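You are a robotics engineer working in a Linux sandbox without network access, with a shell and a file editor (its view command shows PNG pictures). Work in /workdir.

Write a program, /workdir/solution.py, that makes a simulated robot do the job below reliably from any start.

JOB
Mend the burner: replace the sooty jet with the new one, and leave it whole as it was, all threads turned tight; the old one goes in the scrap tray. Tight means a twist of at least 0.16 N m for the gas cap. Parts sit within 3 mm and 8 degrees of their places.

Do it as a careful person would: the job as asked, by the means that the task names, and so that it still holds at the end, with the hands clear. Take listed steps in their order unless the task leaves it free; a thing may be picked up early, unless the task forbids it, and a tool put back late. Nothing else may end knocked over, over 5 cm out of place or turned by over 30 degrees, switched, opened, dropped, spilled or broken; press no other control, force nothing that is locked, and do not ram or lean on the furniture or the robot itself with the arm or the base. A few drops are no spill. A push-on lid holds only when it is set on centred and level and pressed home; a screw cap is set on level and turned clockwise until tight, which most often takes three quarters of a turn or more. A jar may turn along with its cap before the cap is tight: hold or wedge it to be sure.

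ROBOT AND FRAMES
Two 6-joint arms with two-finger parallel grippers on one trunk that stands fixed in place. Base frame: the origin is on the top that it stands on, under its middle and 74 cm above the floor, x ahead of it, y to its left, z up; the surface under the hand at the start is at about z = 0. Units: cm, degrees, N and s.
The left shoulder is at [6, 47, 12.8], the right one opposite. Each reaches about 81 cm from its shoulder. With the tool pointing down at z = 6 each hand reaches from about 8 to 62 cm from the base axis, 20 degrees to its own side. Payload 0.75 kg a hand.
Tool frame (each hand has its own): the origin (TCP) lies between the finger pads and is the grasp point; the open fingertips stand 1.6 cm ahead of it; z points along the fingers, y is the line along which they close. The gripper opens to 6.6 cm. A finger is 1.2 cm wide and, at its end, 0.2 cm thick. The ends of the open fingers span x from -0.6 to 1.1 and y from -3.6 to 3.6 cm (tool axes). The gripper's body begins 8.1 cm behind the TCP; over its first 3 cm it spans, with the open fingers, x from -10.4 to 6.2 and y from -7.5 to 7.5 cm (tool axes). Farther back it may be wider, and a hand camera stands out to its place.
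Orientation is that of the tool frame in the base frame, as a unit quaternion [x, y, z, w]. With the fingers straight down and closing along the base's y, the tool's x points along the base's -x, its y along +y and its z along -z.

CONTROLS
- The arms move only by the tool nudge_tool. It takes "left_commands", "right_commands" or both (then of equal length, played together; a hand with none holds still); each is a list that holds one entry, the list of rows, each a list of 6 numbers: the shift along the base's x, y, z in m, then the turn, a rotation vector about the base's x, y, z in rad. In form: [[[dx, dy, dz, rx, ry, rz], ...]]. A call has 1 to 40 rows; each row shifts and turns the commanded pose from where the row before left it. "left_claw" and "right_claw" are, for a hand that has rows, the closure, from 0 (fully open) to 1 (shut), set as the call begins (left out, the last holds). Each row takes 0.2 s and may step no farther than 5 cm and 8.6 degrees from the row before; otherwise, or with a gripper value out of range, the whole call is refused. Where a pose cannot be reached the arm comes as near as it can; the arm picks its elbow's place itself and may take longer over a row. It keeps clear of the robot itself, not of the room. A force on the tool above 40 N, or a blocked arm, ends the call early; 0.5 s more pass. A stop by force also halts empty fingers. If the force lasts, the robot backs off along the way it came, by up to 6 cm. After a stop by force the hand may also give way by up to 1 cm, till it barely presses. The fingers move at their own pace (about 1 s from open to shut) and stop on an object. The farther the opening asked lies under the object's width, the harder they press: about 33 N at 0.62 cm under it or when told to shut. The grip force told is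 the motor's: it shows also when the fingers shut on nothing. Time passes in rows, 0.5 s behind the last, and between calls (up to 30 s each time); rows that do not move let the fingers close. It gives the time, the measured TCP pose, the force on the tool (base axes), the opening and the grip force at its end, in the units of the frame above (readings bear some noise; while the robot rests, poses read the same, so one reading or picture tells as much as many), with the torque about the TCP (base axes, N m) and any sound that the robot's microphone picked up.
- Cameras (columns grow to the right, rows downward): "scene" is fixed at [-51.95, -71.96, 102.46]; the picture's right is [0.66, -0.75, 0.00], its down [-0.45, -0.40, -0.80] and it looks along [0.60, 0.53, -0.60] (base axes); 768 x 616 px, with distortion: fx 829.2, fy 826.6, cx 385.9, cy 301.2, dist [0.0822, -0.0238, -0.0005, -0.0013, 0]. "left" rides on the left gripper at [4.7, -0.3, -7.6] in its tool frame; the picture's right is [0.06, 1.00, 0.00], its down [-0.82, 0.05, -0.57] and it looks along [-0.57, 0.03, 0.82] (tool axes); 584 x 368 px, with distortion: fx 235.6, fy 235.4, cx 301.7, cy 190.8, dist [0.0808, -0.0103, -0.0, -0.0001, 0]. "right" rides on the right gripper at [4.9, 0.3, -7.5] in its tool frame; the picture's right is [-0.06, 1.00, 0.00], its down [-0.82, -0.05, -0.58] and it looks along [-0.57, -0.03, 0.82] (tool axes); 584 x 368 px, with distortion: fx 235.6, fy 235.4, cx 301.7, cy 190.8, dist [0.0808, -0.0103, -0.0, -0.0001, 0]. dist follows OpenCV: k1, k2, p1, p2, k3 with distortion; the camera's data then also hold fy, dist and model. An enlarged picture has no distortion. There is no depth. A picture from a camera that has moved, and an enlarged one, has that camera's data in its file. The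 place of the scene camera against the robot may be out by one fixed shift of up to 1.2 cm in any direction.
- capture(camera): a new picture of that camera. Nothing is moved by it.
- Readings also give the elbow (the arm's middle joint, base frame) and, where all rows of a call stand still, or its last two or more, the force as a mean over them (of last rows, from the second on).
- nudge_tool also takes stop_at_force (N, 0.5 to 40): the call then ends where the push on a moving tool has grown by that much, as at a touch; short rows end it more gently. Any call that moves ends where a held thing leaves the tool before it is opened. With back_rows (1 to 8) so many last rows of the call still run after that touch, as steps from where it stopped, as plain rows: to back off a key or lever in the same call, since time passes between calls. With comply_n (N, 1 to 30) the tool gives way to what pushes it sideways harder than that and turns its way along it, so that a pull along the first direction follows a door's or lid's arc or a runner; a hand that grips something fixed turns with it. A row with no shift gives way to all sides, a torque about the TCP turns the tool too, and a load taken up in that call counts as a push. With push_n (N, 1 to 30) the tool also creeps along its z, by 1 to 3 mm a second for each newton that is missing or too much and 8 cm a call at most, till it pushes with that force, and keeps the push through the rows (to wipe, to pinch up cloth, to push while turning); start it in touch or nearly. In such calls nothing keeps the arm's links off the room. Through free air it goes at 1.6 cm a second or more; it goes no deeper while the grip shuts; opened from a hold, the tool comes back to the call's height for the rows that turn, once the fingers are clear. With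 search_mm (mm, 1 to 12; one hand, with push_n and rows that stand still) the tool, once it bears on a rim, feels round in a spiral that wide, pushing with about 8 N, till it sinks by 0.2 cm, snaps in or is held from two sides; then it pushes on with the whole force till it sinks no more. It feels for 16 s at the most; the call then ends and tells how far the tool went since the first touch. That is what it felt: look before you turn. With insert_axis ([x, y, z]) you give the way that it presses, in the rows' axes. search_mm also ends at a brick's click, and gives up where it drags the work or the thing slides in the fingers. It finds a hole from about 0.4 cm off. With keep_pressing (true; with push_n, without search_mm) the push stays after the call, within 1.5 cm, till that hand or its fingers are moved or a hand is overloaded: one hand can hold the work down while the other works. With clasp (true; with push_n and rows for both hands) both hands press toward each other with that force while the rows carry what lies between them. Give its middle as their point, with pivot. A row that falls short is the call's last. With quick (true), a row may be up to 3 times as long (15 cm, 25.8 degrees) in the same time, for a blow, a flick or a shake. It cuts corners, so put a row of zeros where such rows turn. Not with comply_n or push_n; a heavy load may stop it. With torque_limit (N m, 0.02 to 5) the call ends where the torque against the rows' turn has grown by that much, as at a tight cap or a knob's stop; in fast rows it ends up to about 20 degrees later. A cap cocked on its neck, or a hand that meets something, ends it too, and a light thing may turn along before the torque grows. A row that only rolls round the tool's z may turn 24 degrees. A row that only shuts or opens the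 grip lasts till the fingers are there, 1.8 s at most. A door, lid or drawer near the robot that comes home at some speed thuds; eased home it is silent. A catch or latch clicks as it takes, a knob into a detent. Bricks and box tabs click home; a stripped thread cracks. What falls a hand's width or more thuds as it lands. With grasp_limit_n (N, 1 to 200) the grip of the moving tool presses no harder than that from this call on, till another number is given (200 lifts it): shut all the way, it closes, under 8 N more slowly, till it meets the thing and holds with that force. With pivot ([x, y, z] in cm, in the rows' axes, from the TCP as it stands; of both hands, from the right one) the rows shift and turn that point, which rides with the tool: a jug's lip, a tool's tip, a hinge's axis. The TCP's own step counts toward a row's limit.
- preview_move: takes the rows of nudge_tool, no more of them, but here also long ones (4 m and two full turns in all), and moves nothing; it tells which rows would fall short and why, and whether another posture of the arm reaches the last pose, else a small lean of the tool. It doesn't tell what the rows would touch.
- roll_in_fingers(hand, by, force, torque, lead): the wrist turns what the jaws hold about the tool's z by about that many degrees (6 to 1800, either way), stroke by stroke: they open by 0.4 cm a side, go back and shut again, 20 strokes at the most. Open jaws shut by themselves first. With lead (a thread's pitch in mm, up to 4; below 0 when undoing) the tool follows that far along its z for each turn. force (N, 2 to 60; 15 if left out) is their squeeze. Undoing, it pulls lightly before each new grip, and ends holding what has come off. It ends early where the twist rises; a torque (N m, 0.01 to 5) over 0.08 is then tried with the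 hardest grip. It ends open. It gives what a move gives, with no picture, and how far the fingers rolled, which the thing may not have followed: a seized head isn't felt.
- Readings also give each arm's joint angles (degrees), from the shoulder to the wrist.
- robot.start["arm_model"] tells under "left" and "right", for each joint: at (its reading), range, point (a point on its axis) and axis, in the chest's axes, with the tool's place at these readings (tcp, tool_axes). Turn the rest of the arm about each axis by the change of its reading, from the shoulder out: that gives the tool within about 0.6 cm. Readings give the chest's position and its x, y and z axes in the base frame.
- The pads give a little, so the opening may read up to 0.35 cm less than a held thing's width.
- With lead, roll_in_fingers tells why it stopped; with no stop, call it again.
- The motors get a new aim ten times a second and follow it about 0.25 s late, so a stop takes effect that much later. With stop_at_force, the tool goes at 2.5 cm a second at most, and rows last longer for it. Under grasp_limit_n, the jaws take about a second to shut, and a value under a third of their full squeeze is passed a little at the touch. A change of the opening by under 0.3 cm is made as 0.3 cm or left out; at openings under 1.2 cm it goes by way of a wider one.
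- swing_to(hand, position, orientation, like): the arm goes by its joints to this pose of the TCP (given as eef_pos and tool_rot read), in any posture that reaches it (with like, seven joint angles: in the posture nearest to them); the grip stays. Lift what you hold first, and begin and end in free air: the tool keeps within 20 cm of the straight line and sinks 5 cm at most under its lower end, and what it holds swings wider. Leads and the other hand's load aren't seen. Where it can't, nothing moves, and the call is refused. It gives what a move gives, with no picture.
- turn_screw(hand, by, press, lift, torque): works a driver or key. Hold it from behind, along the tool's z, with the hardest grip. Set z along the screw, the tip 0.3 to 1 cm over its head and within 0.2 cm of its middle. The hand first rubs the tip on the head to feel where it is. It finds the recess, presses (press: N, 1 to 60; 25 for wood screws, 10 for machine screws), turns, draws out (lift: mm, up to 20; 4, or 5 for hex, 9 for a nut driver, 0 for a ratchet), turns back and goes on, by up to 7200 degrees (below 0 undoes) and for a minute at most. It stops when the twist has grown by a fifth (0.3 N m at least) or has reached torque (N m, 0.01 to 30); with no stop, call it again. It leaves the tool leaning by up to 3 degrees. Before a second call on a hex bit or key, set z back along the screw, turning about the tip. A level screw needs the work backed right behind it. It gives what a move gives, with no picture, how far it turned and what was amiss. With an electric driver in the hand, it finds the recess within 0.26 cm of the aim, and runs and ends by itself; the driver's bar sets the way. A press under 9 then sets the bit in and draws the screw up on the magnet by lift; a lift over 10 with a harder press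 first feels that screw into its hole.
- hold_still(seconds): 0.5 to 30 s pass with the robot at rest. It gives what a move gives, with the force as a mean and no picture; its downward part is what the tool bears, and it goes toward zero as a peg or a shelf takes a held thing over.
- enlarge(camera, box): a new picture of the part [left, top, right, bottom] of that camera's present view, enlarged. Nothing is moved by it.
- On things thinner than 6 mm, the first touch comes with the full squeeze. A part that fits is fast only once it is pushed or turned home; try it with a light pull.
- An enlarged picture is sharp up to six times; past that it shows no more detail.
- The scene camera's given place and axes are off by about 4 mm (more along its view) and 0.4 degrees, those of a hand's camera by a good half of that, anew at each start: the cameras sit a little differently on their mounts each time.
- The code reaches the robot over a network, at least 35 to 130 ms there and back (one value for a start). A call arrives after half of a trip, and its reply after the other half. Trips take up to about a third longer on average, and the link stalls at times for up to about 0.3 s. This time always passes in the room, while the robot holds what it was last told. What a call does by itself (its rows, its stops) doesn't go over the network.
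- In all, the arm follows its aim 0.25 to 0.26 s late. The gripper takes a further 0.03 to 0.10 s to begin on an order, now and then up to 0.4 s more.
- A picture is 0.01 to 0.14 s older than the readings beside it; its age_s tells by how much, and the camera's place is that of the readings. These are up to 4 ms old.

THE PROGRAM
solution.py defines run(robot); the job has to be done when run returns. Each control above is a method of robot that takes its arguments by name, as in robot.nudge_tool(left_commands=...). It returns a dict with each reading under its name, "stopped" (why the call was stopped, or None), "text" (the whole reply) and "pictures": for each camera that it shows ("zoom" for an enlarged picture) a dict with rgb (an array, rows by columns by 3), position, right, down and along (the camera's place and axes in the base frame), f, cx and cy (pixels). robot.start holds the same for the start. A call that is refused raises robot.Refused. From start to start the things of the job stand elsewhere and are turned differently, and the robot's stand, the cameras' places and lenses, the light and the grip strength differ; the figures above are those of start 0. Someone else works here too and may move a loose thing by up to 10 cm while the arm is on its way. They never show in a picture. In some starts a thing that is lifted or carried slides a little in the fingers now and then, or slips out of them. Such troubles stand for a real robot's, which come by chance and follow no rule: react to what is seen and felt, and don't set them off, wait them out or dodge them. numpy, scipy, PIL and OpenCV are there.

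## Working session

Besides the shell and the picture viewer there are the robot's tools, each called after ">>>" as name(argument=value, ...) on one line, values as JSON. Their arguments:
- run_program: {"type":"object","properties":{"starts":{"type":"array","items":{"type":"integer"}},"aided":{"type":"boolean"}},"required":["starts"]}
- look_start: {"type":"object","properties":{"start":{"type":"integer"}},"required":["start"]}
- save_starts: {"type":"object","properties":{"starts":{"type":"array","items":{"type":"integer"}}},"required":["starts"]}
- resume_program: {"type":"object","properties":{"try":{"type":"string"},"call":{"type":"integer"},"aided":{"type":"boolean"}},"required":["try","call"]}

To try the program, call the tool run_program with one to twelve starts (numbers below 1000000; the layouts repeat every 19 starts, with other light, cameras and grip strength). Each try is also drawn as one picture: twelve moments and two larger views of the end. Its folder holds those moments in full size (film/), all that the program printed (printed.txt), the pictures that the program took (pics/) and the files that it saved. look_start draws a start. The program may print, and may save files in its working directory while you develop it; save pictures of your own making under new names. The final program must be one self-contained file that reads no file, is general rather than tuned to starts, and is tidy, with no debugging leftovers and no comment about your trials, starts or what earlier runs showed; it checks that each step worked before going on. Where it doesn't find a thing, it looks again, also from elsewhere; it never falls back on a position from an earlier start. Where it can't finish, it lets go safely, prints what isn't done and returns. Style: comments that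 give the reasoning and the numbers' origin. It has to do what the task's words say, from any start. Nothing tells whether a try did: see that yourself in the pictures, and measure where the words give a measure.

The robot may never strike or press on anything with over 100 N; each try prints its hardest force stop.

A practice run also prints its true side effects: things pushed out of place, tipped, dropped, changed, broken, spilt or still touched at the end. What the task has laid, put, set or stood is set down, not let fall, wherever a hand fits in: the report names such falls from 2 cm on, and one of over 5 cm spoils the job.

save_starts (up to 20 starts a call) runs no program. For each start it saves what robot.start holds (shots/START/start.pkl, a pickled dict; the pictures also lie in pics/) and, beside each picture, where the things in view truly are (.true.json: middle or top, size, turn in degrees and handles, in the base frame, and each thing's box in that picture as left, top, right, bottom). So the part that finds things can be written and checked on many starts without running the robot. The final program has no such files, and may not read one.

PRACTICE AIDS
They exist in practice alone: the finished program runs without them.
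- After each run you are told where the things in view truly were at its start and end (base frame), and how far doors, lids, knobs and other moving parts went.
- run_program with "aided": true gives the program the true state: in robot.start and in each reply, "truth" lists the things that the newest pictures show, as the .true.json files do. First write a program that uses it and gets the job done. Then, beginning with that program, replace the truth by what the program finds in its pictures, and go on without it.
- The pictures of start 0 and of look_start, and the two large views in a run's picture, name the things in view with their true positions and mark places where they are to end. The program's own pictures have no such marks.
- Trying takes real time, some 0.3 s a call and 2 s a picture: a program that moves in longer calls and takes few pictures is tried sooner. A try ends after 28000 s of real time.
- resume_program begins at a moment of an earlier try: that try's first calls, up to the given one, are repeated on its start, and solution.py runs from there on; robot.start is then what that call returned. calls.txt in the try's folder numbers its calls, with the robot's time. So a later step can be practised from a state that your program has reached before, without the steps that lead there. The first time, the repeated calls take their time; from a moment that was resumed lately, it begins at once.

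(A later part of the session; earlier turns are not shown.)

```bash
cd /workdir && cat src/30_kin.py src/40_arm.py src/50_see.py
```

```text
# ------------------------------------------------------------------------------------------------
# Moving. A posture is six angles: waist, shoulder, elbow, forearm roll, wrist pitch and tool roll.
# The elbow is always up and the wrist always bent the same way, so a tool pose has one posture
# and a straight line between two postures never passes the wrist's singular place.
# ------------------------------------------------------------------------------------------------
def euler(axes, degrees):
    degrees = np.asarray(degrees, float)
    R = Rotation.from_euler(axes, degrees.reshape(-1, len(axes)), degrees=True).as_matrix()
    return R.reshape(*degrees.shape[:-1], 3, 3)


class Chain:
    """An arm's kinematics in the base frame, for one posture or for an array of them."""
    STRAIGHT = turn(Y, 90)      # the tool's axes in the forearm's, with the wrist straight

    def __init__(self, model, chest):
        joints = [0, 1, 3, 4, 5, 6]         # of the seven readings the third is no joint
        self.range = np.array(model["range"], float)[joints]
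        self.range[4, 0] = 10
        _, self.shoulder, elbow, _, wrist, _ = np.array(model["point"])[joints] + chest
        links = np.diff([self.shoulder, elbow, wrist, model["tcp"] + chest], axis=0)
        self.upper, self.fore, self.hand = np.linalg.norm(links, axis=1)
        # How steeply the upper arm rises when the shoulder reads 0; the forearm then stands upright.
        ahead = np.cross(model["axis"][1], Z)
        self.rise = heading((links[0] @ ahead, links[0][2])) + model["at"][1]
        self.set_errors(np.zeros(18))

    def set_errors(self, errors):
        """Six joint offsets, then a shift and a turn of the arm's foot, then the same of its tool."""
        self.offsets = errors[:6]
        self.foot = shifted(turned(np.eye(4), np.radians(errors[9:12]), self.shoulder), errors[6:9])
        self.tip = shifted(turned(np.eye(4), np.radians(errors[15:]), np.zeros(3)), errors[12:15])

    def links(self, q):
        """The elbow, the wrist and the tool's pose."""
        q = q + self.offsets
        upper = euler("ZY", np.stack([q[..., 0], q[..., 1] - self.rise], -1))
        fore = euler("ZY", np.stack([q[..., 0], q[..., 1] + q[..., 2] - 90], -1))
        elbow = self.shoulder + self.upper * upper[..., 0]
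        wrist = elbow + self.fore * fore[..., 0]
        T = np.tile(np.eye(4), (*q.shape[:-1], 1, 1))
        T[..., :3, :3] = fore @ euler("XYX", q[..., 3:]) @ self.STRAIGHT
        T[..., :3, 3] = wrist + self.hand * T[..., :3, 2]
        return apply(self.foot, elbow), apply(self.foot, wrist), self.foot @ T @ self.tip

    def forward(self, q):
        return self.links(q)[2]

    def solve(self, T):
        """The posture for a tool pose. Out of reach it is stretched, and slack() is below 0."""
        T = inv(self.foot) @ T @ inv(self.tip)
        x, y, z = np.moveaxis(T[..., :3, 3] - self.hand * T[..., :3, 2] - self.shoulder, -1, 0)
        cosine = (x * x + y * y + z * z - self.upper ** 2 - self.fore ** 2) / (2 * self.upper * self.fore)
        bend = np.arccos(np.clip(cosine, -1, 1))
        rise = np.arctan2(z, np.hypot(x, y)) + np.arctan2(self.fore * np.sin(bend),
                                                          self.upper + self.fore * np.cos(bend))
        waist, rise, bend = np.degrees([np.arctan2(y, x), rise, bend])
        fore = euler("ZY", np.stack([waist, bend - rise], -1))
        wrist = Rotation.from_matrix((fore.swapaxes(-1, -2) @ T[..., :3, :3] @ self.STRAIGHT.T).reshape(-1, 3, 3))
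        return np.concatenate([np.stack([waist, self.rise - rise, bend + 90 - self.rise], -1),
                               wrist.as_euler("XYX", degrees=True).reshape(*waist.shape, 3)], -1) - self.offsets

    def levers(self, q):
        """The lever (cm) that the hand's weight has on each joint."""
        def height(q):
            return self.forward(q)[..., 2, :] @ (0, 0, -10, 1)
        return (height(q[..., None, :] + 0.01 * np.eye(6)) - height(q)[..., None]) / np.radians(0.01)

    def slack(self, q):
        """Degrees to the nearest joint stop, to a nearly straight wrist or to a nearly straight elbow."""
        ends = np.minimum(q - self.range[:, 0], self.range[:, 1] - q).min(-1)
        return np.minimum(ends, q[..., 2] - (90 - self.rise) - 12)

    def balls(self, q, hand):
        """Centres and radii of balls that cover the arm; hand holds the balls that ride on the tool."""
        elbow, wrist, T = self.links(q)
        riding = hand[:, :3] @ T[..., :3, :3].swapaxes(-1, -2) + T[..., None, :3, 3]
        share = np.linspace(0, 1, 7)[:, None]
        upper = self.shoulder + share[4:] * (elbow - self.shoulder)[..., None, :]
        fore = elbow[..., None, :] + share[1:] * (wrist - elbow)[..., None, :]
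        return np.concatenate([riding, upper, fore], -2), np.r_[hand[:, 3], [6.0] * 3, [5.0] * 6]


def hand_balls(opening):
    """x, y, z and radius of balls on the tool. The radii hold a margin for the error of the
    readings, which grows from nothing at the fingertips to about 1 cm at the gripper's body."""
    finger = [(x, opening / 2 + y, z, r) for x, y, z, r in (
        (-0.5, 0.1, 1.5, 0.1), (0.2, 0.1, 1.5, 0.1), (0.85, 0.1, 1.5, 0.1), (-0.4, 0.3, 0.5, 0.3),
        (0.85, 0.3, 0.5, 0.3), (-0.4, 0.75, -0.8, 0.7), (0.9, 0.75, -0.8, 0.7), (-0.7, 1.3, -2.8, 1.3),
        (1.0, 1.3, -2.8, 1.3), (-1.0, 1.8, -5.2, 2.1), (1.1, 1.8, -5.2, 2.1), (-1.0, 2.0, -7.5, 2.4),
        (1.1, 2.0, -7.5, 2.4))]
    rail = [(x, y, -9.8, 2.6) for x in (-1.5, 1.5) for y in (-5.9, -3, 0, 3, 5.9)]
    motor = [(0, 0, z, 4.2) for z in (-13, -16.5)]
    cameras = [(5.0, 0, -8.2, 2.4), (3, 0, -10.5, 2.2), (-8.8, 0, -11.6, 3.7), (-5, 0, -13, 3.0)]
    return np.array(finger + [(x, -y, z, r) for x, y, z, r in finger] + rail + motor + cameras)


def gaps(centres, radii, scene):
    """How far each ball is from the bench and from a list of (pieces, pose)."""
    gap = centres[..., 2].copy()
    for pieces, T in scene:
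        local = apply(inv(T), centres)
        for piece in pieces:
            np.minimum(gap, piece.gap(local), out=gap)
    return gap - radii


def difference(T, T0):
    """The shift (cm) and turn (degrees) that lead from T0 to T."""
    return np.r_[T[:3, 3] - T0[:3, 3], np.degrees(rotvec(T[:3, :3] @ T0[:3, :3].T))]


def between(T0, T, share):
    d = share * difference(T, T0)
    return shifted(turned(T0, np.radians(d[3:]), T0[:3, 3]), d[:3])


def paced(poses, cm, degrees):
    """Poses along a finely sampled path, one a row, no farther apart than cm and degrees, with a
    soft start and end."""
    steps = np.array([difference(b, a) for a, b in zip(poses, poses[1:])])
    rows = np.maximum(np.linalg.norm(steps[:, :3], axis=1) / cm, np.linalg.norm(steps[:, 3:], axis=1) / degrees)
    done = np.r_[0, np.cumsum(rows + 1e-9)]
    n = int(np.ceil(done[-1] + 1.2))
    speed = np.minimum(1, 0.4 * np.minimum(np.arange(n) + 1, n - np.arange(n)))
    at = np.interp(np.cumsum(speed) / speed.sum() * done[-1], done, np.arange(len(poses)))
    return [between(poses[k], poses[k + 1], a - k) for a in at for k in [min(int(a), len(poses) - 2)]]


def route(chain, start, end, clearance, margin):
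    """Postures that lead from start to end, or None. clearance gives the least gap for each of an
    array of postures. The way keeps a margin (cm), and less only near an end that is itself closer."""
    ends = np.array([start, end])
    at_ends = clearance(ends)
    weights = np.array([0.7, 0.7, 0.6, 0.3, 0.35, 0.15])     # cm at the hand for one degree

    def apart(a, b):
        return np.linalg.norm((a - b) * weights, axis=-1)

    def free(q):
        wanted = np.minimum(margin, (at_ends - 0.2 + margin / 30 * apart(q[:, None], ends)).min(1))
        return clearance(q) >= wanted

    def line(a, b):
        return np.linspace(a, b, 2 + int(apart(a, b) / 1.5))

    if free(line(start, end)).all():
        return line(start, end)
    # Two trees grow from the ends till they meet: through postures above and behind the ends, then
    # through random ones, the nearest first.
    rng, tools = np.random.default_rng(0), chain.forward(ends)
    batches = [chain.solve(np.vstack([shifted(backed(tools, back), up * Z) for back in (0, 6) for up in (4, 9, 16)]))] + [
        start + rng.random((80, 1)) * (end - start) + rng.normal(0, spread, (80, 6)) for spread in (10, 20, 35, 50)]
    trees = [(start, None)], [(end, None)]
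    for tries in batches:
        tries = tries[free(tries) & (chain.slack(tries) > 4)]
        for q in tries[np.argsort(apart(tries, start) + apart(tries, end))]:
            links = []
            for tree in trees:
                nearest = sorted(tree[1:], key=lambda node: apart(node[0], q))[:2]
                parent = next((node for node in tree[:1] + nearest if free(line(node[0], q)).all()), None)
                if parent:
                    tree.append((q, parent))
                    links.append(tree[-1])
            if len(links) == 2:
                halves = [[], []]
                for half, node in zip(halves, links):
                    while node:
                        half.append(node[0])
                        node = node[1]
                corners = halves[0][::-1] + halves[1][1:]
                return np.vstack([line(a, b) for a, b in zip(corners, corners[1:])])
    return None


class Failed(Exception):
    """A step of the job could not be done."""


class Lost(Failed):
    """The part in the hand has slipped out."""


class Stuck(Failed):
    """A part does not follow a light pull."""


class Arm:
    """An arm with its hand and camera. Tool poses are true ones, as far as its errors are learned."""
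    OPEN = 6.6
    # A joint rests short of its command: by YIELD degrees for each cm of the weight's lever, and by
    # its friction whichever way it ran last, which at the shoulder grows with the lever. The numbers
    # are fitted to postures that were each reached from two sides; 0.1 to 0.2 degrees are left to chance.
    YIELD = np.array([0, 0.026, 0.012, 0.045, 0.015, 0])
    FRICTION, LOADED_FRICTION = np.array([0.14, 0.25, 0.39, 0.17, 0.23, 0.17]), np.array([0, 0.017, 0, 0, 0, 0])
    # After running this many degrees one way a joint is surely past its sticking.
    RUN_UP = np.array([0.7, 1.0, 1.0, 1.0, 1.0, 1.0])

    def __init__(self, robot, side):
        self.robot, self.side = robot, side
        model, chest = robot.start["arm_model"][side], np.array(robot.start["chest position"])
        self.told, self.chain = Chain(model, chest), Chain(model, chest)
        self.load = self.hold = None        # the part in the fingers, and its pose in the tool's frame
        self.sightings = []                 # postures, each with the burner's pose in the tool's frame
        self.errors = np.zeros(18)          # as learned from these
        self.note(robot.start)
        self.forget_aim()
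        self.lens = Picture(robot.start["pictures"][side])
        self.mount = self.told_mount = inv(self.told.forward(self.q)) @ self.lens.camera

    @property
    def tool(self):
        return self.chain.forward(self.q)

    def note(self, reply):
        axes = Rotation.from_quat(reply[f"{self.side}_tool_rot"]).as_matrix()
        self.opening = reply[f"{self.side}_opening"]
        self.twist = axes[:, 2] @ reply[f"{self.side}_ft_torque"]
        self.note_pose(pose(reply[f"{self.side}_eef_pos"], axes))

    def note_pose(self, reading):
        self.q = self.told.solve(reading)
        if self.load:
            self.load.pose = self.tool @ self.hold

    def forget_aim(self):
        """The robot doesn't tell its command (aim), so that is kept track of. A stop sets it to what
        holds the arm where it is. meant is the posture that it should lead to, way how each joint ran last."""
        self.aim = self.q + 0.85 * self.YIELD * self.told.levers(self.q)
        self.meant, self.way, self.doubt = self.q, np.zeros(6), np.ones(6)

    def correct_aim(self, gain):
        """Puts a share of the last miss, in free air, down to the aim not being where it was thought.
        A joint that has hardly run may only be sticking."""
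        miss = self.q - self.meant
        telling = (np.abs(self.way) > 0.4) | (np.abs(miss) > self.RUN_UP)
        self.aim = self.aim + np.maximum(gain, self.doubt) * miss * telling
        self.doubt[telling] /= 2

    def send(self, steps, **options):
        """Plays steps (cm and degrees); False if the arm was stopped."""
        rows = [np.r_[step[:3] / 100, np.radians(step[3:])].tolist() for step in steps]
        for first in range(0, len(rows), 40):
            reply = self.robot.nudge_tool(**{f"{self.side}_commands": [rows[first:first + 40]]}, **options)
            self.note(reply)
            if reply["stopped"]:
                self.forget_aim()
                if self.load:       # the stop may have been a slip: let the fingers show it
                    self.note(self.robot.hold_still(seconds=0.8))
            if self.load and self.opening < self.load.width / 2:
                self.load = None
                raise Lost("a part has slipped out of the fingers")
            if reply["stopped"]:
                return False
        return True

    def play(self, *legs, cm=3.5, degrees=7.5, **options):
        """Runs along each leg, a list of postures, with a short halt after it."""
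        steps = []
        for leg in legs:
            aims = [self.aim]
            for q, lever in zip(leg, self.told.levers(leg)):
                self.way, self.meant = np.clip(self.way + (q - self.meant) / 0.15, -1, 1), q
                aims.append(q + self.YIELD * lever + self.way * (self.FRICTION + self.LOADED_FRICTION * np.abs(lever)))
            poses = self.told.forward(np.array(aims))
            poses = [poses[0]] + paced(poses, cm, degrees)
            steps += [difference(b, a) for a, b in zip(poses, poses[1:])] + [np.zeros(6)]
            self.aim = aims[-1]
        return self.send(steps, **options)

    def balls(self):
        hand = hand_balls(self.opening)
        if not self.load:
            return hand
        axis = np.linspace(0.6, self.load.length - 0.6, 4)[:, None] * Z
        return np.vstack([hand, np.c_[apply(self.hold, axis), np.full(4, self.load.width / 2 + 0.2)]])

    def travel(self, q, scene):
        """Goes to a posture round whatever is in the way."""
        hand = self.balls()
        for margin in (3, 1.5, 0.7, 0.7):
            way = route(self.chain, self.meant, q, lambda p: gaps(*self.chain.balls(p, hand), scene).min(-1), margin)
            if way is not None and self.play(way):
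                return self.correct_aim(0.3)
        raise Failed(f"the {self.side} arm finds no free way")

    def glide(self, T, cm=0.8, **options):
        """Takes the tool to T in a straight line."""
        start = self.chain.forward(self.meant)
        line = np.array([between(start, T, share) for share in np.linspace(0, 1, 13)[1:]])
        return self.play(self.chain.solve(line), cm=cm, degrees=3, **options)
< truncated lines 292-430 >
...tance(piece, Hull) for piece in pieces)
        self.place = None       # the Place that it was last seen at

    def span(self, hold):
        return self.length if endwise(hold) else self.width

    def lying(self, spot, towards):
        """Its pose lying at a spot with its top end towards a heading; its y axis points up."""
        axes = turn(Z, towards) @ turn(Y, 90 - self.lean) @ turn(Z, 90)
        return pose(spot + self.rest * Z - axes @ self.pivot, axes)

    def guesses(self, spot, sure):
        lying = [(self.lying(spot, towards), (1, 0.15 + sure, 1), (5, 20, 10)) for towards in range(0, 360, 20)]
        standing = [(pose(spot + z * Z, turn(X, over)), (1, 1, 0.1 + sure), (2, 2, 30))
                    for z, over in ((0, 0), (self.length, 180))]
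        return [lying + standing]

    def spins(self, T):
        """The pose T at the spins that look different."""
        return spun([T], (0, 20, 40) if self.hexagonal else (0,))[0]


class Bench:
    # What stands fixed round the work, as near as it ever comes: the board behind, the wall on the right
    # with its post, the trunk (foot, leaning mast and head) and the arms' feet.
    FIXED = [box("iron", 74, 90, -90, 90, 0, 90), box("iron", -50, 90, -90, -67, 0, 90),
             box("iron", -20, -2, -90, -62, 0, 90), Cone("iron", 0, 13, 4.7), box("iron", -21, -1, -8, 8, 58, 78),
             Hull("iron", [(x + dx, y, z) for x, z in ((-1, 13), (-16, 58)) for dx in (-3, 3) for y in (-3, 3)]),
             *(Cone("iron", 0, top, r, at=(6, y)) for y in (47, -47) for top, r in ((2.5, 11), (12, 7.5)))]
    # Spots that cover the bench between them, to be looked at when the scene camera gives no hint.
    SURVEY = [np.array([x, y, 0.0]) for x, y in ((22, -34), (24, -14), (38, -18), (6, -14), (44, -44),
                                                 (25, 4), (24, 28), (38, 14), (6, 16), (44, 40))]

    def __init__(self, robot):
        self.robot = robot
        self.arms = [Arm(robot, side) for side in ("left", "right")]
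        self.burner = Thing("burner", BURNER, "red", 8.0, 10.0, 9.0)
        self.rack = Thing("rack", RACK, "wood", RACK_TOP, 8.5, 6.0)
        self.tray = Thing("scrap tray", TRAY, "red", 1.5, 8.5, 10.0)
        self.leaflet = Thing("leaflet", LEAFLET, "paper", 13.0, 25.0, 30.0)
        self.cap = Part("gas cap", CAP, "brass", 6.07, 3.24, 2.7, 1.5, 1.62)
        self.filter = Part("gas filter", FILTER, "copper", FILTER_LENGTH, 1.57, 1.45, SPIGOT, 0.785)
        self.old_jet = Part("sooty jet", OLD_JET, "soot", JET_LENGTH, 1.6, 4.35, JET_HEAD, 0.62, 8.6)
        self.new_jet = Part("new jet", NEW_JET, "brass", JET_LENGTH, 1.6, 4.35, JET_HEAD, 0.62, 8.6)
        self.things = [self.burner, self.rack, self.tray, self.leaflet,
                       self.cap, self.filter, self.old_jet, self.new_jet]
        self.sure = 1.5         # cm by which a hand camera's pose may be off
        self.active = None

    def scene(self, *without):
        return [(thing.pieces, thing.pose) for thing in self.things if thing.pose is not None and thing not in without]

    def obstacles(self, *without):
        """The scene, with stand-ins for the tall things and the rack as long as they are not found."""
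        unknown = [piece for thing, piece in ((self.leaflet, box("iron", 38, 70, -45, 35, 0, TENT_TOP)),
                                              (self.cap, box("iron", 5, 50, -45, 45, 0, 6.5)),
                                              (self.burner, box("iron", 15, 38, -25, 15, 0, 19)),
                                              (self.rack, box("iron", 12, 45, -60, 50, 0, 4.5))) if thing.pose is None]
        return self.scene(*without) + [(self.FIXED + unknown, np.eye(4))]

    def others(self, arm, *without):
        """What may hide a thing from this arm's camera, or lie behind it."""
        return self.scene(*without) + ([(fingers(arm.opening), arm.tool)] if arm else [])

    def park(self, arm):
        arm.travel(arm.chain.solve(pose((30, arm.chain.shoulder[1], 32), DOWN)), self.obstacles(arm.load))

    def travel(self, arm, q):
        """One arm works at a time, and the other waits outside its reach."""
        if self.active not in (None, arm):
            self.park(self.active)
        self.active = arm
        arm.chain.set_errors(arm.errors)        # an anchor holds for one place only
        arm.travel(q, self.obstacles(arm.load))

    def views(self, arm, point, distance, elevations):
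        """Postures in which the camera has a free view of a point, clear above the fingertips."""
        tools = []
        for elevation in elevations:
            for azimuth in range(0, 360, 20):
                for spin in (0, 90, 180, 270):
                    sight = turn(Z, azimuth) @ turn(Y, 90 + elevation)
                    axes = sight @ turn(Z, spin) @ turn(Y, 20)
                    eye = point - distance * sight[:, 2]
                    tools.append(pose(eye - axes @ arm.mount[:3, 3], axes))
        q = arm.chain.solve(np.array(tools))
        q = q[arm.chain.slack(q) > 8]
        hand = np.vstack([arm.balls(), hand_balls(arm.OPEN)])
        q = q[gaps(*arm.chain.balls(q, hand), self.obstacles(arm.load)).min(-1) > 3]
        eyes = (arm.chain.forward(q) @ arm.mount)[:, :3, 3] if len(q) else np.zeros((0, 3))
        hidden = cast(self.scene(arm.load), point, eyes - point)[0]
        return q[(hidden > 1) | (hidden < 1e-6)]

    def face(self, point, distance, arms=None, choices=((65, 80), (35, 50))):
        """Points a camera at a point, with little travel, and gives its arm; None if no arm can. The
        choices are groups of elevations, the best first. The nearer arm is asked first, with some
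        favour for the one at work."""
        arms = arms or sorted(self.arms, key=lambda arm: abs(point[1] - arm.chain.shoulder[1]) - 20 * (arm is self.active))
        for elevations in choices:
            for arm in arms:
                q = self.views(arm, np.asarray(point, float), distance, elevations)
                if len(q):
                    self.travel(arm, q[np.argmin(np.linalg.norm(q - arm.q, axis=1) + np.abs(q[:, 3]) / 2)])
                    if not arm.load and arm.opening < arm.OPEN / 2:     # the fingers would be in the view
                        arm.jaws(arm.OPEN)
                    return arm
        return None

    def look(self, arm, picture, thing, guesses, reach, level=False, tries=2, support=SEEN, weight=0):
        """Fits a thing in a picture, and notes its pose if the fit has that support and weight."""
        found = best_fit([picture], thing.pieces, thing.pivot, guesses, self.others(arm, thing), reach, level, tries)
        seen = found.support >= support and found.weight >= weight
        if seen:
            thing.pose = found.pose
        if seen and level and isinstance(thing, Part):
            # If a part seems to lie below the floor, it is its distance that is misjudged.
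            floor = self.floor(apply(thing.pose, [0 * Z, thing.length * Z])).min()
            view, sunk = thing.middle - picture.eye, floor + thing.rest - 0.07 - thing.middle[2]
            thing.pose = shifted(thing.pose, max(sunk, 0) * view / view[2])
        return seen

    def floor(self, points):
        """The height of the bench, or of the flat top of what stands on it, under each of some points."""
        heights = np.zeros(points.shape[:-1])
        for flat, top in ((self.burner, FOOT_TOP), (self.tray, TRAY_FLOOR), (self.rack, RACK_TOP)):
            if flat.pose is not None:
                heights[flat.pieces[0].gap(apply(inv(flat.pose), points * (1, 1, 0) + 0.2 * Z)) < 0] = top
        return heights

    def patches(self, arm, picture, thing):
        """The spots of the floor at which a picture shows a patch like this thing, the best first."""
        cell = 0.4
        x, y = np.meshgrid(np.arange(-12, 66, cell), np.arange(-62, 62, cell), indexing="ij")
        grid = np.dstack([x, y, 0 * x])
        grid[..., 2] = self.floor(grid)
        points = grid + 0.8 * Z
        like = sample(picture, likeness(picture, thing.material)[0], points)
        # Leave out what known things hide; the tray may have been moved.
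        known = self.others(arm, thing, self.tray) + [(self.FIXED, np.eye(4))]
        some = like > 0.05
        like[some] *= cast(known, picture.eye, points[some] - picture.eye)[0] > 1
        inner, outer = (cv2.GaussianBlur(like, (0, 0), k * thing.blob / cell) for k in (0.25, 0.75))
        score = inner - 1.3 * outer
        peaks = (score >= cv2.dilate(score, np.ones((11, 11)))) & (score > 0.06)
        return grid[peaks][np.argsort(-score[peaks])]

    def spot(self, arm, thing, around):
        """Looks for a thing within 20 cm of a spot: from where the arm is, and then closely at each patch.
        Chance likenesses have weights of up to 16, a part in plain view has 30 to 80."""
        reach = thing.blob / 2
        spots = self.patches(arm, arm.picture(), thing)
        for spot in spots[np.linalg.norm(spots - around, axis=1) < 20][:3]:
            groups = thing.guesses(spot, self.sure)
            middle = apply(groups[0][0][0], thing.pivot)
            if isinstance(thing, Part):
                arm = self.face(middle, 14 + 2 * thing.radius) or arm
            zoom = arm.picture(middle, thing.radius + reach)
            if any(self.look(arm, zoom, thing, guesses, reach, True, tries=min(len(guesses), 10) + 1, weight=20)
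                   for guesses in groups):
                return True
        return False

    def scene_picture(self):
        return Picture(self.robot.capture(camera="scene")["pictures"]["scene"])

    def seek(self, thing):
        """Finds a thing on the bench: where it last was, where the scene camera shows something
        like it, or anywhere."""
        last = [] if thing.pose is None else [thing.middle * (1, 1, 0)]
        thing.pose = None
        for distance in (32, 40, 24):
            for spot in (*last, *self.patches(None, self.scene_picture(), thing)[:3], *self.SURVEY):
                arm = self.face(spot, distance + thing.radius)
                if arm and self.spot(arm, thing, spot):
                    return
        raise Failed(f"the {thing.name} is not to be found")

    def find_leaflet(self, pictures):
        """Tries many poses for the leaflet: its face must look like paper, and what borders it not."""
        def on_face(y, up):
            """Points at some shares of the way up its face; those below 0 lie on the bench before it."""
            y, up = np.meshgrid(y, up)
            x = TENT_FOOT * (np.maximum(up, 0) - 1) + TENT_TOP * np.minimum(up, 0)
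            return np.stack([x, y, TENT_TOP * np.maximum(up, 0)], -1).reshape(-1, 3)

        across, rising = np.linspace(-19.8, 19.8, 10), np.linspace(0.05, 0.95, 5)
        inside = on_face(across, rising)
        outside = np.vstack([on_face(across, [-0.04, 1.06]), on_face([-22.5, 22.5], rising)])
        maps = [np.subtract(paper, table + wood) for paper, table, wood in
                (likeness(p, "paper", "table", "wood") for p in pictures)]
        rng, best = np.random.default_rng(0), np.array([55.0, 0, 0])
        for spread in (1, 0.25, 0.08):
            tries = best + spread * rng.uniform(-1, 1, (2500, 3)) * (18, 40, 35)
            axes, origins = euler("Z", tries[:, 2:]).swapaxes(1, 2), tries[:, None] * (1, 1, 0)
            score = sum(sign * sample(p, image, points @ axes + origins).mean(1)
                        for p, image in zip(pictures, maps) for sign, points in ((1, inside), (-1, outside)))
            best = tries[np.argmax(score)]
        if score.max() > 0.6:
            self.leaflet.pose = pose((*best[:2], 0), turn(Z, best[2]))

    def sight_burner(self, arm):
        """Adds a view of the whole burner to the arm's sightings, and calibrates anew."""
        whole, pivot = BURNER + [piece.raised(CAP_SEATED) for piece in CAP], 9 * Z
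        reach = 2.5 / (1 + len(arm.sightings))
        picture = arm.picture(apply(self.burner.pose, pivot), 10.5 + reach)
        found = best_fit([picture], whole, pivot, [(self.burner.pose, 1.5, 3)],
                         self.others(arm, self.burner, self.cap), reach)
        if found.support > 0.72:
            arm.sightings.append((arm.q, inv(arm.tool) @ found.pose))
            calibrate(self.arms, self.burner)
            self.cap.pose = shifted(self.burner.pose, CAP_SEATED * Z)

    def learn(self, arm):
        """Looks at the bolted burner with the wrist bent in different ways, to learn the arm's errors."""
        tried = [np.zeros(6)]
        for elevations in ((60, 70), (45, 60), (25, 35), (45, 60), (25, 45), (35, 70), (50, 60)):
            if len(arm.sightings) == 4:
                return
            q = self.views(arm, self.burner.middle, 27, elevations)
            if len(q):
                novelty = np.min([np.linalg.norm((q - p)[:, 3:], axis=1) for p in tried], axis=0)
                tried.append(q[np.argmax(np.minimum(novelty, 110) - 0.4 * np.linalg.norm(q - arm.q, axis=1))])
                self.travel(arm, tried[-1])
                self.sight_burner(arm)
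        if len(arm.sightings) < 2:
            raise Failed(f"the {arm.side} camera does not make out the burner")

    def anchor(self, arm, picture, thing):
        """Fits a bolted thing, and shifts the arm's model by what is still amiss in this posture."""
        pivot = Z * (NECK_TOP if thing is self.burner else RACK_TOP)
        found = best_fit([picture], thing.pieces, pivot, [(thing.pose, 0.12, 0.2)], self.others(arm, thing), 0.4)
        if found.support > SEEN:
            D = thing.pose @ inv(found.pose)
            arm.chain.foot, picture.camera = D @ arm.chain.foot, D @ picture.camera
            if arm.load:
                arm.load.pose = arm.tool @ arm.hold

    def survey(self):
        """Finds everything, and learns each arm's errors, before anything is touched."""
        for arm in self.arms:
            self.park(arm)
        overviews = [self.scene_picture()]
        self.seek(self.burner)
        self.cap.pose = shifted(self.burner.pose, CAP_SEATED * Z)
        for arm in sorted(self.arms, key=lambda arm: arm is not self.active):
            side = np.sign(arm.chain.shoulder[1])
            # The fingertips show best against the bare bench.
            spots = (self.burner.middle + (x, side * y, -8) for x in (0, 10, -8) for y in (18, 10, 40))
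            if not any(self.face(spot, 40, [arm]) and arm.find_fingers(self.scene()) for spot in spots):
                raise Failed(f"the {arm.side} camera does not make out its fingers")
            self.learn(arm)
            self.travel(arm, arm.chain.solve(pose((26, 20 * side, 34), DOWN)))
            overviews.append(arm.picture())
        self.find_leaflet(overviews)
        self.sure = 0.15
        for thing in sorted((self.tray, self.rack, self.new_jet), key=lambda thing: thing is self.tray):
            self.seek(thing)
```

```bash
cd /workdir && sed -n 108,216p src/40_arm.py; sed -n 1,45p src/50_see.py
```

```text
            if way is not None and self.play(way):
                return self.correct_aim(0.3)
        raise Failed(f"the {self.side} arm finds no free way")

    def glide(self, T, cm=0.8, **options):
        """Takes the tool to T in a straight line."""
        start = self.chain.forward(self.meant)
        line = np.array([between(start, T, share) for share in np.linspace(0, 1, 13)[1:]])
        return self.play(self.chain.solve(line), cm=cm, degrees=3, **options)

    def home_in(self, T, back, tolerance, point=np.zeros(3), tries=5):
        """Brings a point of the tool to where T puts it, coming from the shift back. The joints
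        stick and then jump, so small corrections don't work; but the same run-up ends at about the
        same place, so it is repeated with the mean miss made up for."""
        line = self.chain.solve(np.array([shifted(T, share * back) for share in (1, 0.6, 0.45, 0.3, 0.15, 0)]))
        away = line[0] - line[-1]
        line[0] += np.where(away < -0.1 * self.RUN_UP, -1, 1) * np.maximum(self.RUN_UP - np.abs(away), 0)
        retreat = np.linspace(self.meant, line[0], 6)
        for gain in (0.7, 0.5, 0.4, 0.3, 0.3)[:tries]:
            if not self.play(retreat, line, cm=1.0, degrees=3):
                return False
            self.correct_aim(gain)
            retreat = line[::-1]
            miss = apply(self.tool, point) - apply(T, point)
            along = miss @ unit(back)
            if (np.linalg.norm(miss - along * unit(back)) < tolerance and abs(along) < 0.05 + tolerance
                    and np.linalg.norm(difference(self.tool, T)[3:]) < 1.2):
                break
        return True

    def feel_in(self):
        """Feels for the hole under the held part, and pushes the part down into it."""
        if self.send([np.zeros(6)] * 2, push_n=6, search_mm=3, insert_axis=[0, 0, -1]):
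            # A search that finds nothing leaves the aim astray; a stop at a touch brings it back.
            self.send([np.r_[-0.3 * Z, 0, 0, 0]] * 4, stop_at_force=1)
        self.forget_aim()

    def roll(self, degrees, advance=0.0, step=22, **options):
        """Turns the last joint alone, while the tool advances (cm) along its z."""
        n = int(np.ceil(abs(degrees) / step))
        T = self.told.forward(self.aim)
        before, self.aim = self.aim, self.told.solve(shifted(T, advance * T[:3, 2])) + degrees * np.eye(6)[5]
        self.meant = self.meant + self.aim - before
        return self.send([np.r_[advance * T[:3, 2], degrees * T[:3, 2]] / n] * n + [np.zeros(6)], **options)

    def jaws(self, opening, force=200):
        self.load = None
        closure = float(np.clip(1 - opening / self.OPEN, 0, 1))
        self.send([np.zeros(6)] * 2, **{f"{self.side}_claw": closure}, grasp_limit_n=force)

    def shut_on(self, width, force=200):
        """True if the fingers stop at that width; the pads give, and a hexagon is wider by 15 %
        across its corners."""
        self.jaws(0, force)
        return width - 0.4 < self.opening < width + 0.3

    def picture(self, point=None, radius=0.0):
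        """A picture of the hand's camera: the whole view, or enlarged to a radius (cm) round a point."""
        if point is None:
            picture = Picture(self.robot.capture(camera=self.side)["pictures"][self.side])
        else:
            lens = self.lens
            lens.camera = self.tool @ self.mount
            share = np.clip(2 * radius * lens.f[0] / max(lens.depth(point), 1) / lens.size[1], 1 / 6, 1)
            size = (share * lens.size).astype(int)
            corner = np.clip(lens.project(point) - size / 2, 0, lens.size - size).astype(int)
            reply = self.robot.enlarge(camera=self.side, box=np.r_[corner, corner + size].tolist())
            picture = Picture(reply["pictures"]["zoom"])
        # A picture gives the hand's pose with more digits than the readings do.
        self.note_pose(picture.camera @ inv(self.told_mount))
        picture.camera = self.tool @ self.mount
        return picture

    def find_fingers(self, scene):
        """Learns from the open fingertips how the camera truly sits on its mount, to about 0.2 mm."""
        tips, T = 1.6 * Z, self.tool
        picture = self.picture(apply(T, tips), 3.2)
        T = self.tool
        view = unit(apply(T, tips) - picture.eye)       # the camera's place is least sure along its view
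        guesses = [(shifted(T, cm * view), 0.25, 0.25) for cm in np.linspace(-1.2, 1.2, 9)]
        found = best_fit([picture], fingers(self.opening), tips, guesses, scene, 0.9, tries=5)
        if found.support > 0.8:
            self.mount = inv(found.pose) @ picture.camera
        return found.support > 0.8


def calibrate(arms, burner):
    """Sets the arms' errors, and the place of the upright burner, so that all sightings agree."""
    # Means and spreads of the errors (see Chain.set_errors) as many views of the burner show them.
    mean = np.r_[np.zeros(6), 0, 0, -0.33, np.zeros(3), 0, 0, -0.28, np.zeros(3)]
    spread = np.r_[0.5, 0.4, 0.4, 2.5, 2.5, 2.5, 0.55, 0.3, 0.2, 0.3, 0.3, 0.01, 0.06, 0.06, 0.12, 0.25, 0.25, 0.1]
    arms = [arm for arm in arms if arm.sightings]
    first, yaw = burner.pose[:2, 3].copy(), heading(burner.pose[:, 0])

    def misfit(x):
        burner.pose = pose((*(first + 5 * x[:2]), 0), turn(Z, yaw + 10 * x[2]))
        misses = []
        for arm, errors in zip(arms, x[3:].reshape(-1, 18)):
            arm.errors = mean + spread * errors
            arm.chain.set_errors(arm.errors)
            for q, seen in arm.sightings:
                D = inv(burner.pose) @ arm.chain.forward(q) @ seen
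                misses += [(apply(D, burner.pivot) - burner.pivot) / 0.05, np.degrees(rotvec(D)) / 0.15]
        # The inverse hyperbolic sine tames a bad sighting.
        return np.r_[2 * np.arcsinh(np.ravel(misses) / 2), x]

    misfit(least_squares(misfit, np.zeros(3 + 18 * len(arms)), max_nfev=15).x)


# ------------------------------------------------------------------------------------------------
# The bench: what is where, and how to find out.
# ------------------------------------------------------------------------------------------------
SEEN = 0.62     # a fit counts if this share of the outline is found; true ones reach 0.7 to 1
DOWN = np.diag([-1.0, 1, -1])       # the tool's axes with the fingers straight down


class Thing:
    def __init__(self, name, pieces, material, height, radius, blob):
        """Its middle is at that height and it fits in that radius round it. From above it shows as
        a patch of the material, blob cm wide."""
        self.name, self.pieces, self.material = name, pieces, material
        self.pivot, self.radius, self.blob = height * Z, radius, blob
        self.pose = None

    @property
    def middle(self):
        return apply(self.pose, self.pivot)

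    def guesses(self, spot, sure):
        """Poses (with their spreads) in which it may rest at a spot, in groups to be tried one after
        another. sure is how well the camera's pose is known, in cm."""
        return [[(pose((*spot[:2], 0), turn(Z, yaw)), (3, 3, sure), (2 * sure, 2 * sure, 10)) for yaw in yaws]
                for yaws in ([0], range(15, 360, 15))]


def endwise(hold):
    """Whether a part with this pose in the tool's frame has the fingers at its two ends."""
    return abs(hold[1, 2]) > 0.7


class Part(Thing):
    def __init__(self, name, pieces, material, length, width, grip, shoulder, rest, lean=0.0):
        """It is gripped across that width at the height grip, with the fingers clear of the height
        shoulder. Lying, its middle rests that high and its axis rises by lean degrees."""
        super().__init__(name, pieces, material, length / 2, length / 2 + 0.7, (length + width) / 2)
        self.length, self.width, self.grip, self.shoulder = length, width, grip, shoulder
        self.rest, self.lean = rest, lean
        self.hexagonal = any(isinstance(piece, Hull) for piece in pieces)
        self.place = None       # the Place that it was last seen at

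    def span(self, hold):
        return self.length if endwise(hold) else self.width

    def lying(self, spot, towards):
```

```bash
cd /workdir && cat src/60_plan.py src/70_job.py
```

```text
# ------------------------------------------------------------------------------------------------
# Choosing grasps. A hold is a part's pose in the tool's frame. The fingers close across the part,
# whose lower end then slants from the tool's z towards its x by some angle. Only a part that lies
# too close to something for that is taken by its two ends.
# ------------------------------------------------------------------------------------------------
SLANTS = (0, -15, 15, -30, 30, -45, 45, -60, 60, -70, -80, 80, -90, -105, 105, -120, 120, -135, 135)
ATTITUDES = [turn(Y, slant + 180) for slant in SLANTS] + [np.c_[sign * Z, X, sign * Y] for sign in (1, -1)]
ALL_ROUND = range(0, 360, 15)
# How far the fingertips reach past the grasp point, how much wider than the part they open, and the
# cost. The later ones are for a part that lies against something.
GRIPS = ((0.7, 1.8, 0.0), (0.5, 1.4, 0.7), (0.45, 0.8, 2.0), (0.25, 0.65, 4.0))
STAND_OFF = 4.5     # from this far back the hand has its last look at a part
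CLEAR = 0.35        # the hand may miss by 1.5 mm, and creep on by 2 mm as the fingers shut


class Place:
    """Where a part may be put: a table of poses (a row for each spot, a column for each spin) in
    the frame of a host thing or of the bench. depth is how far the part is then in or over its host."""

    def __init__(self, host, table, depth=0.0, costs=0.0):
        self.host, self.table, self.depth = host, table, depth
        self.costs = np.zeros(len(table)) + costs

    @property
    def poses(self):
        return self.host.pose @ self.table if self.host else self.table

    def nearest(self, point):
        poses = self.poses[:, 0]
        return poses[np.argmin(np.linalg.norm(poses[:, :3, 3] - point, axis=1))]


def hold_for(part, axes, bite):
    """The hold in which a part has these axes. The fingertips' corners stay clear of its shoulder,
    or of its top end if they point that way: it may stand on its head."""
    pad = np.array([0.15, 0, 1.6 - bite])
    corners = (np.array([(-0.6, 0, 1.6), (1.0, 0, 1.6)]) - pad) @ axes[:, 2]
    if endwise(axes):
        height = part.length / 2
    elif axes[2, 2] > 0.1:
        height = min(part.grip, part.length - CLEAR - corners.max())
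    else:
        height = max(part.grip, part.shoulder + CLEAR - corners.min())
    return pose(pad - height * axes[:, 2], axes)


def squared(hold):
    """A hold without the spin that the part happens to have in it."""
    return respun(hold, X if endwise(hold) else Y)


class Planner(Bench):
    def rate(self, arm, part, poses, hold, spread, depth):
        """The cost of taking or leaving a part at each of some poses with a hold, with the fingers
        opening by spread; inf where it can't be done."""
        tools = poses @ inv(hold)
        lean = np.degrees(np.arccos(np.clip(-tools[..., 2, 2], -1, 1)))
        lying = np.abs(poses[..., 2, 2]) < 0.7
        # A standing part is best seen, with its hole, when the camera is on the hand's upper side.
        cost = np.where(lying, (lean / 25) ** 2, (lean / 70) ** 2 + (2 * np.minimum(tools[..., 2, 0], 0)) ** 2)
        ok = lean < np.where(lying, 60, 100)
        if ok.any():
            T = tools[ok]
            q = arm.chain.solve(np.stack([T, backed(T, 2), backed(T, STAND_OFF), shifted(T, (depth + 3) * Z)], 1))
            slack = arm.chain.slack(q).min(1)
            cost[ok] += np.maximum(25 - slack, 0) / 10 + np.abs(q[:, 0, 3:]) @ (0.004, 0.002, 0.003)
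            reached = (slack > 6) & (np.ptp(q, axis=1).max(1) < 45)
            ok[ok], q = reached, q[reached]
        if ok.any():
            shut = hand_balls(part.span(hold))
            centres, radii = arm.chain.balls(q, np.vstack([hand_balls(part.span(hold) + spread), shut[shut[:, 2] > 0]]))
            gap = gaps(centres, radii, self.obstacles(part)).min(1)
            cost[ok] += 4 * np.maximum(1 - gap / np.minimum(0.2 + 0.6 * radii, 2), 0).max(1) ** 2
            cost[ok] += 10 * (gap.min(1) < -0.12)       # only in need is the balls' margin used up
            ok[ok] = (gap + 0.2 * radii).min(1) > -0.1
        return np.where(ok, cost + 6 * endwise(hold), np.inf)

    def rate_place(self, part, place):
        """The least costs of a place by arm, attitude and spot."""
        bite, spread, _ = GRIPS[0]
        return place.costs + np.array([[
            self.rate(arm, part, place.poses, hold_for(part, axes, bite), spread, place.depth).min(1)
            for axes in ATTITUDES] for arm in self.arms])

    def free_spots(self, part):
        """Spots of the bare bench, and their costs: the more room and the less way, the better."""
        grid = np.array([(x, y, 3.0) for x in range(10, 47, 6) for y in range(-42, 43, 6)])
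        room = np.min([piece.gap(apply(inv(T), grid)) for pieces, T in self.obstacles(part) for piece in pieces], 0)
        costs = (np.maximum(14 - room, 0) / 4) ** 2 + np.linalg.norm(grid - part.middle, axis=1) / 30
        return grid[room > 6] * (1, 1, 0), costs[room > 6]

    def standing_room(self, part):
        spots, costs = self.free_spots(part)
        return Place(None, spun([pose(spot) for spot in spots], range(0, 360, 60)), costs=costs)

    def lying_room(self, part, spots=None, host=None):
        """A part is laid down 3 mm above its rest, which keeps the fingertips off the floor."""
        spots, costs = self.free_spots(part) if spots is None else (spots, np.zeros(len(spots)))
        towards = range(0, 360, 45)
        poses = [part.lying(spot + 0.3 * Z, degrees) for spot in spots for degrees in towards]
        return Place(host, spun(poses, (90, -90)), costs=np.repeat(costs, len(towards)))

    def any_room(self, arm):
        """Where a part that is badly held can be let go: just over the bench, from a hand that points down."""
        rims = np.vstack([piece.edges(100 * X, 0.3)[0] for piece in arm.load.pieces])
        height = max(1.6, *apply(arm.hold, rims)[:, 2]) + 0.2
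        spots, costs = self.free_spots(arm.load)
        tools = spun([pose(spot + height * Z, DOWN) for spot in spots], range(0, 360, 60))
        return Place(None, tools @ squared(arm.hold), costs=costs)

    def choose_grasp(self, part, place):
        """The arm, its tool's pose and its opening for taking a part, and where to put the part: in
        the place if one grasp serves for both, else at a spot from which a second grasp does."""
        depth = part.place.depth if part.place else 0.0
        standing = abs(part.pose[2, 2]) > 0.7
        poses = spun([part.pose if standing else respun(part.pose, Z)], ALL_ROUND)[0]
        on_corners = np.sin(np.radians(3 * np.array(ALL_ROUND))) ** 2 * (part.hexagonal and standing)
        takes = np.array([[[
            self.rate(arm, part, poses, hold_for(part, axes, bite), spread, depth) + cost + on_corners
            for bite, spread, cost in GRIPS] for axes in ATTITUDES] for arm in self.arms])
        takes += 0.3 * np.array([arm is not self.active for arm in self.arms])[:, None, None, None]
        take, leave = takes.min((2, 3)), self.rate_place(part, place).min(2)
        total = take + leave
        if total.min() > 16:
            room = self.lying_room(part)
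            between_them = self.rate_place(part, room)
            detour = take[..., None] + between_them + (between_them + leave[..., None]).min((0, 1))
            if detour.min() + 2 < total.min():
                best = np.unravel_index(np.argmin(detour), detour.shape)[2]
                total, place = detour[..., best], Place(None, room.table[[best]])
        if np.isinf(total.min()):
            raise Failed(f"no grasp takes the {part.name} from where it is to where it should go")
        a, s = np.unravel_index(np.argmin(total), total.shape)
        g, k = np.unravel_index(np.argmin(takes[a, s]), takes.shape[2:])
        bite, spread, _ = GRIPS[g]
        hold = hold_for(part, ATTITUDES[s], bite)
        return self.arms[a], poses[k] @ inv(hold), part.span(hold) + spread, place

    def choose_setting(self, arm, place):
        """The tool's pose that puts the held part in a place, near the present one; None if none does."""
        hold = squared(arm.hold)
        cost = self.rate(arm, arm.load, place.poses, hold, 1.2, place.depth) + place.costs[:, None]
        tools = place.poses @ inv(hold)
        cost += np.minimum(np.linalg.norm(arm.chain.solve(tools) - arm.q, axis=-1) / 20, 1)
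        return None if np.isinf(cost.min()) else tools[np.unravel_index(np.argmin(cost), cost.shape)]


# ------------------------------------------------------------------------------------------------
# Handling the parts.
# ------------------------------------------------------------------------------------------------
def upright(host, height, depth, spots=((0, 0),)):
    return Place(host, spun([pose((*spot, height)) for spot in spots], ALL_ROUND), depth)


def followed(T, before, after, part):
    """The tool's pose T, moved as a part's axis has moved; the part's spin is left out."""
    old, new = apply(before, part.grip * Z), apply(after, part.grip * Z)
    return shifted(turned(T, rotvec(swing(before[:3, 2], after[:3, 2])), old), new - old)


def alike(T, other, cm, degrees):
    d = difference(T, other)
    return np.linalg.norm(d[:3]) < cm and np.linalg.norm(d[3:]) < degrees


class Handler(Planner):
    def sight_host(self, arm, place, point):
        """Fits what holds a place, round a point of it. False if that had to be sought anew."""
        host = place.host if place else None
        if host is self.tray:
            picture = arm.picture(host.middle, host.radius + 2)
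            if not self.look(arm, picture, host, [(host.pose, (1, 1, 0.15), (0.3, 0.3, 8))], 2.0, True):
                self.seek(host)
                return False
        elif isinstance(host, Part):
            self.locate(arm, host)
        elif host:
            self.anchor(arm, arm.picture(point, 7.0), host)
        return True

    def locate(self, arm, part):
        """Fits a part close to where it should be, from where the arm is."""
        place, T = part.place, part.pose
        if place and place.depth:
            self.sight_host(arm, place, part.middle)
            guesses, reach = [(T, 0.15, (1, 1, 20)) for T in part.spins(T)], 0.7
        elif abs(T[2, 2]) > 0.7:
            guesses, reach = [(turned(T, over * T[:3, 0], part.middle), (1, 1, 0.15), (1, 1, 20)) for over in (0, np.pi)], 1.5
        else:
            guesses, reach = [(turned(respun(T, Z), np.radians(yaw) * Z, part.middle), (1, 0.2, 1), (4, 10, 10))
                              for yaw in (0, -15, 15, 180)], 1.5
        picture = arm.picture(part.middle, part.radius + reach)
        return self.look(arm, picture, part, guesses, reach, reach > 1, tries=4)

    def inspect(self, part):
        """Fits a part from the side, where it shows if it stands proud of its seat."""
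        for elevations in ((20, 30), (40, 50), (60, 70)):
            arm = self.face(part.middle, 20, choices=[elevations])
            if arm and self.locate(arm, part):
                return True
        return False

    def sight_load(self, arm):
        """Fits the part in the fingers, where it may have slid or swung."""
        part = arm.load
        picture = arm.picture(part.middle, part.radius + 1.0)
        tool, spread = arm.tool, ((0.08, 0.08, 0.4), (2, 2, 20))
        same = [(T, *spread) for T in part.spins(part.pose)]
        moved = [(turned(backed(T, slid), np.radians(swung) * tool[:3, 1], apply(tool, Z)), 0.2, (5, 5, 20))
                 for T, *_ in same for slid in (0, 0.5) for swung in (0, -12, 12, -25, 25)]
        for guesses, reach, support in ((same, 0.3, 0.85), (moved, 0.8, 0.8), (same, 0.3, SEEN)):
            if self.look(arm, picture, part, guesses, reach, tries=3, support=support):
                arm.hold = inv(tool) @ part.pose
                break

    def sits(self, part, place):
        """Whether a part, as last seen, is in a place."""
        if place.host is self.tray:
            return (np.abs(apply(inv(self.tray.pose), part.middle)) < (4.6, 6.1, 2.0)).all()
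        if not place.depth:
            return True
        seat = place.nearest(part.pose[:3, 3])
        return np.linalg.norm(part.middle - apply(seat, part.pivot)) < 0.3 and angle(part.pose[:3, 2], seat[:3, 2]) < 6

    def find_again(self, part, *places):
        """Finds a part that is not where it was thought to be: in one of these places, or on the bench."""
        last = part.pose
        for place in places:
            if place and place.depth:
                part.place, part.pose = place, place.nearest(last[:3, 3])
                if np.linalg.norm(part.pose[:2, 3] - last[:2, 3]) < 3 and self.inspect(part):
                    return
        part.place, part.pose = None, last
        self.seek(part)

    def pick(self, part, goal):
        """Takes a part. Gives the arm that holds it and the place to put it, or None after a miss."""
        for allowed in (0.3, 0.5, 0.8, 1.2):
            arm, T, opening, place = self.choose_grasp(part, goal)
            self.travel(arm, arm.chain.solve(backed(T, STAND_OFF)))
            arm.jaws(opening)
            before = part.pose
            if not self.locate(arm, part):
                self.find_again(part, part.place)
                continue
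            planned, T = T, followed(T, before, part.pose, part)
            if alike(T, planned, allowed, 15 * allowed):
                break
        else:
            return None
        gripped = arm.home_in(T, -4 * T[:3, 2], 0.12, tries=3) and arm.shut_on(part.span(inv(T) @ part.pose))
        # Fingertips that have got past the shoulder would take what the part stands in as well.
        if not gripped or difference(T, arm.tool)[:3] @ part.pose[:3, 2] > CLEAR - 0.05:
            arm.jaws(opening)
            arm.glide(backed(T, STAND_OFF))
            return None
        hold = inv(arm.tool) @ part.pose
        if not endwise(hold):       # the fingers have pushed the part's axis into their middle plane
            axes = swing(hold[:3, 2], hold[:3, 2] * (1, 0, 1)) @ hold[:3, :3]
            hold = pose(apply(hold, part.grip * Z) * (1, 0, 1) - part.grip * axes[:, 2], axes)
        arm.load, arm.hold = part, hold
        T, height = arm.chain.forward(arm.meant), arm.tool[2, 3]
        arm.glide(shifted(T, 0.9 * Z), cm=0.4)
        depth = part.place.depth if part.place else 0.0
        if part is self.cap and depth and arm.tool[2, 3] < height + 0.35:
            arm.glide(T)
            self.let_go(arm)
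            raise Stuck("the gas cap is still on its thread")
        arm.glide(shifted(T, (depth + 3) * Z))
        return arm, place

    def let_go(self, arm):
        arm.jaws(arm.load.span(arm.hold) + GRIPS[0][1])
        arm.glide(backed(arm.chain.forward(arm.meant), STAND_OFF), cm=1.2)

    def insert(self, arm, T, depth):
        """Lowers the held part into or over its host till the tool is at T. False if it stays on the rim."""
        part, seat = arm.load, (T @ arm.hold)[2, 3]
        arm.home_in(shifted(T, (depth + 0.35) * Z), 1.5 * Z, 0.08, arm.hold[:3, 3])
        arm.glide(shifted(T, -0.05 * Z), cm=0.5)

        def short():
            """How far the part stays above its seat; it may only have slid down in the fingers."""
            if part.pose[2, 3] > seat + 0.25:
                self.sight_load(arm)
            return part.pose[2, 3] - seat

        # On its way down the cap may catch on the jet's head and then again on the neck.
        before, left = np.inf, short()
        while 0.25 < left < before - 0.3:
            arm.feel_in()
            before, left = left, short()
        return left <= 0.25

    def put(self, arm, goal):
        """Puts the held part in a place, or else lays it on the bench. True if it is then seen in the place."""
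        part = arm.load
        for attempt in range(8):
            for place in (goal, self.lying_room(part), self.any_room(arm))[attempt > 5:]:
                T = self.choose_setting(arm, place)
                if T is not None:
                    break
            else:
                raise Failed(f"there is no room to put the {part.name} down")
            self.travel(arm, arm.chain.solve(shifted(T, (place.depth + 2.5) * Z)))
            if not self.sight_host(arm, place, (T @ arm.hold)[:3, 3] + place.depth * Z):
                continue
            self.sight_load(arm)
            planned, T = T, self.choose_setting(arm, place)
            if T is None or not alike(T, planned, 1.2, 10):
                continue
            if not place.depth:
                arm.home_in(shifted(T, 0.8 * Z), 1.5 * Z, 0.3)
                arm.glide(T, cm=0.5)
                break
            if self.insert(arm, T, place.depth):
                break
            arm.glide(shifted(T, (place.depth + 4) * Z))
            arm.correct_aim(0.7)
        else:
            raise Failed(f"the {part.name} could not be put down")
        self.let_go(arm)
        part.place = place
        if place.depth:
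            part.pose = respun(place.nearest(part.pose[:3, 3]), part.pose[:3, 1])
        elif abs(part.pose[2, 2]) < 0.7:
            part.pose = shifted(part.pose, -0.3 * Z)
        if not self.locate(arm, part):
            self.find_again(part, place)
        return place is goal and self.sits(part, goal)

    def bring(self, part, goal):
        """Brings a part to a place, whatever slips or is moved on the way."""
        for _ in range(8):
            try:
                held = self.pick(part, goal)
                if held and self.put(*held) and held[1] is goal:
                    return
            except Lost:
                self.find_again(part, part.place, goal)
                if (goal.depth or goal.host is self.tray) and self.sits(part, goal):
                    return
        raise Failed(f"the {part.name} could not be brought to its place")
```

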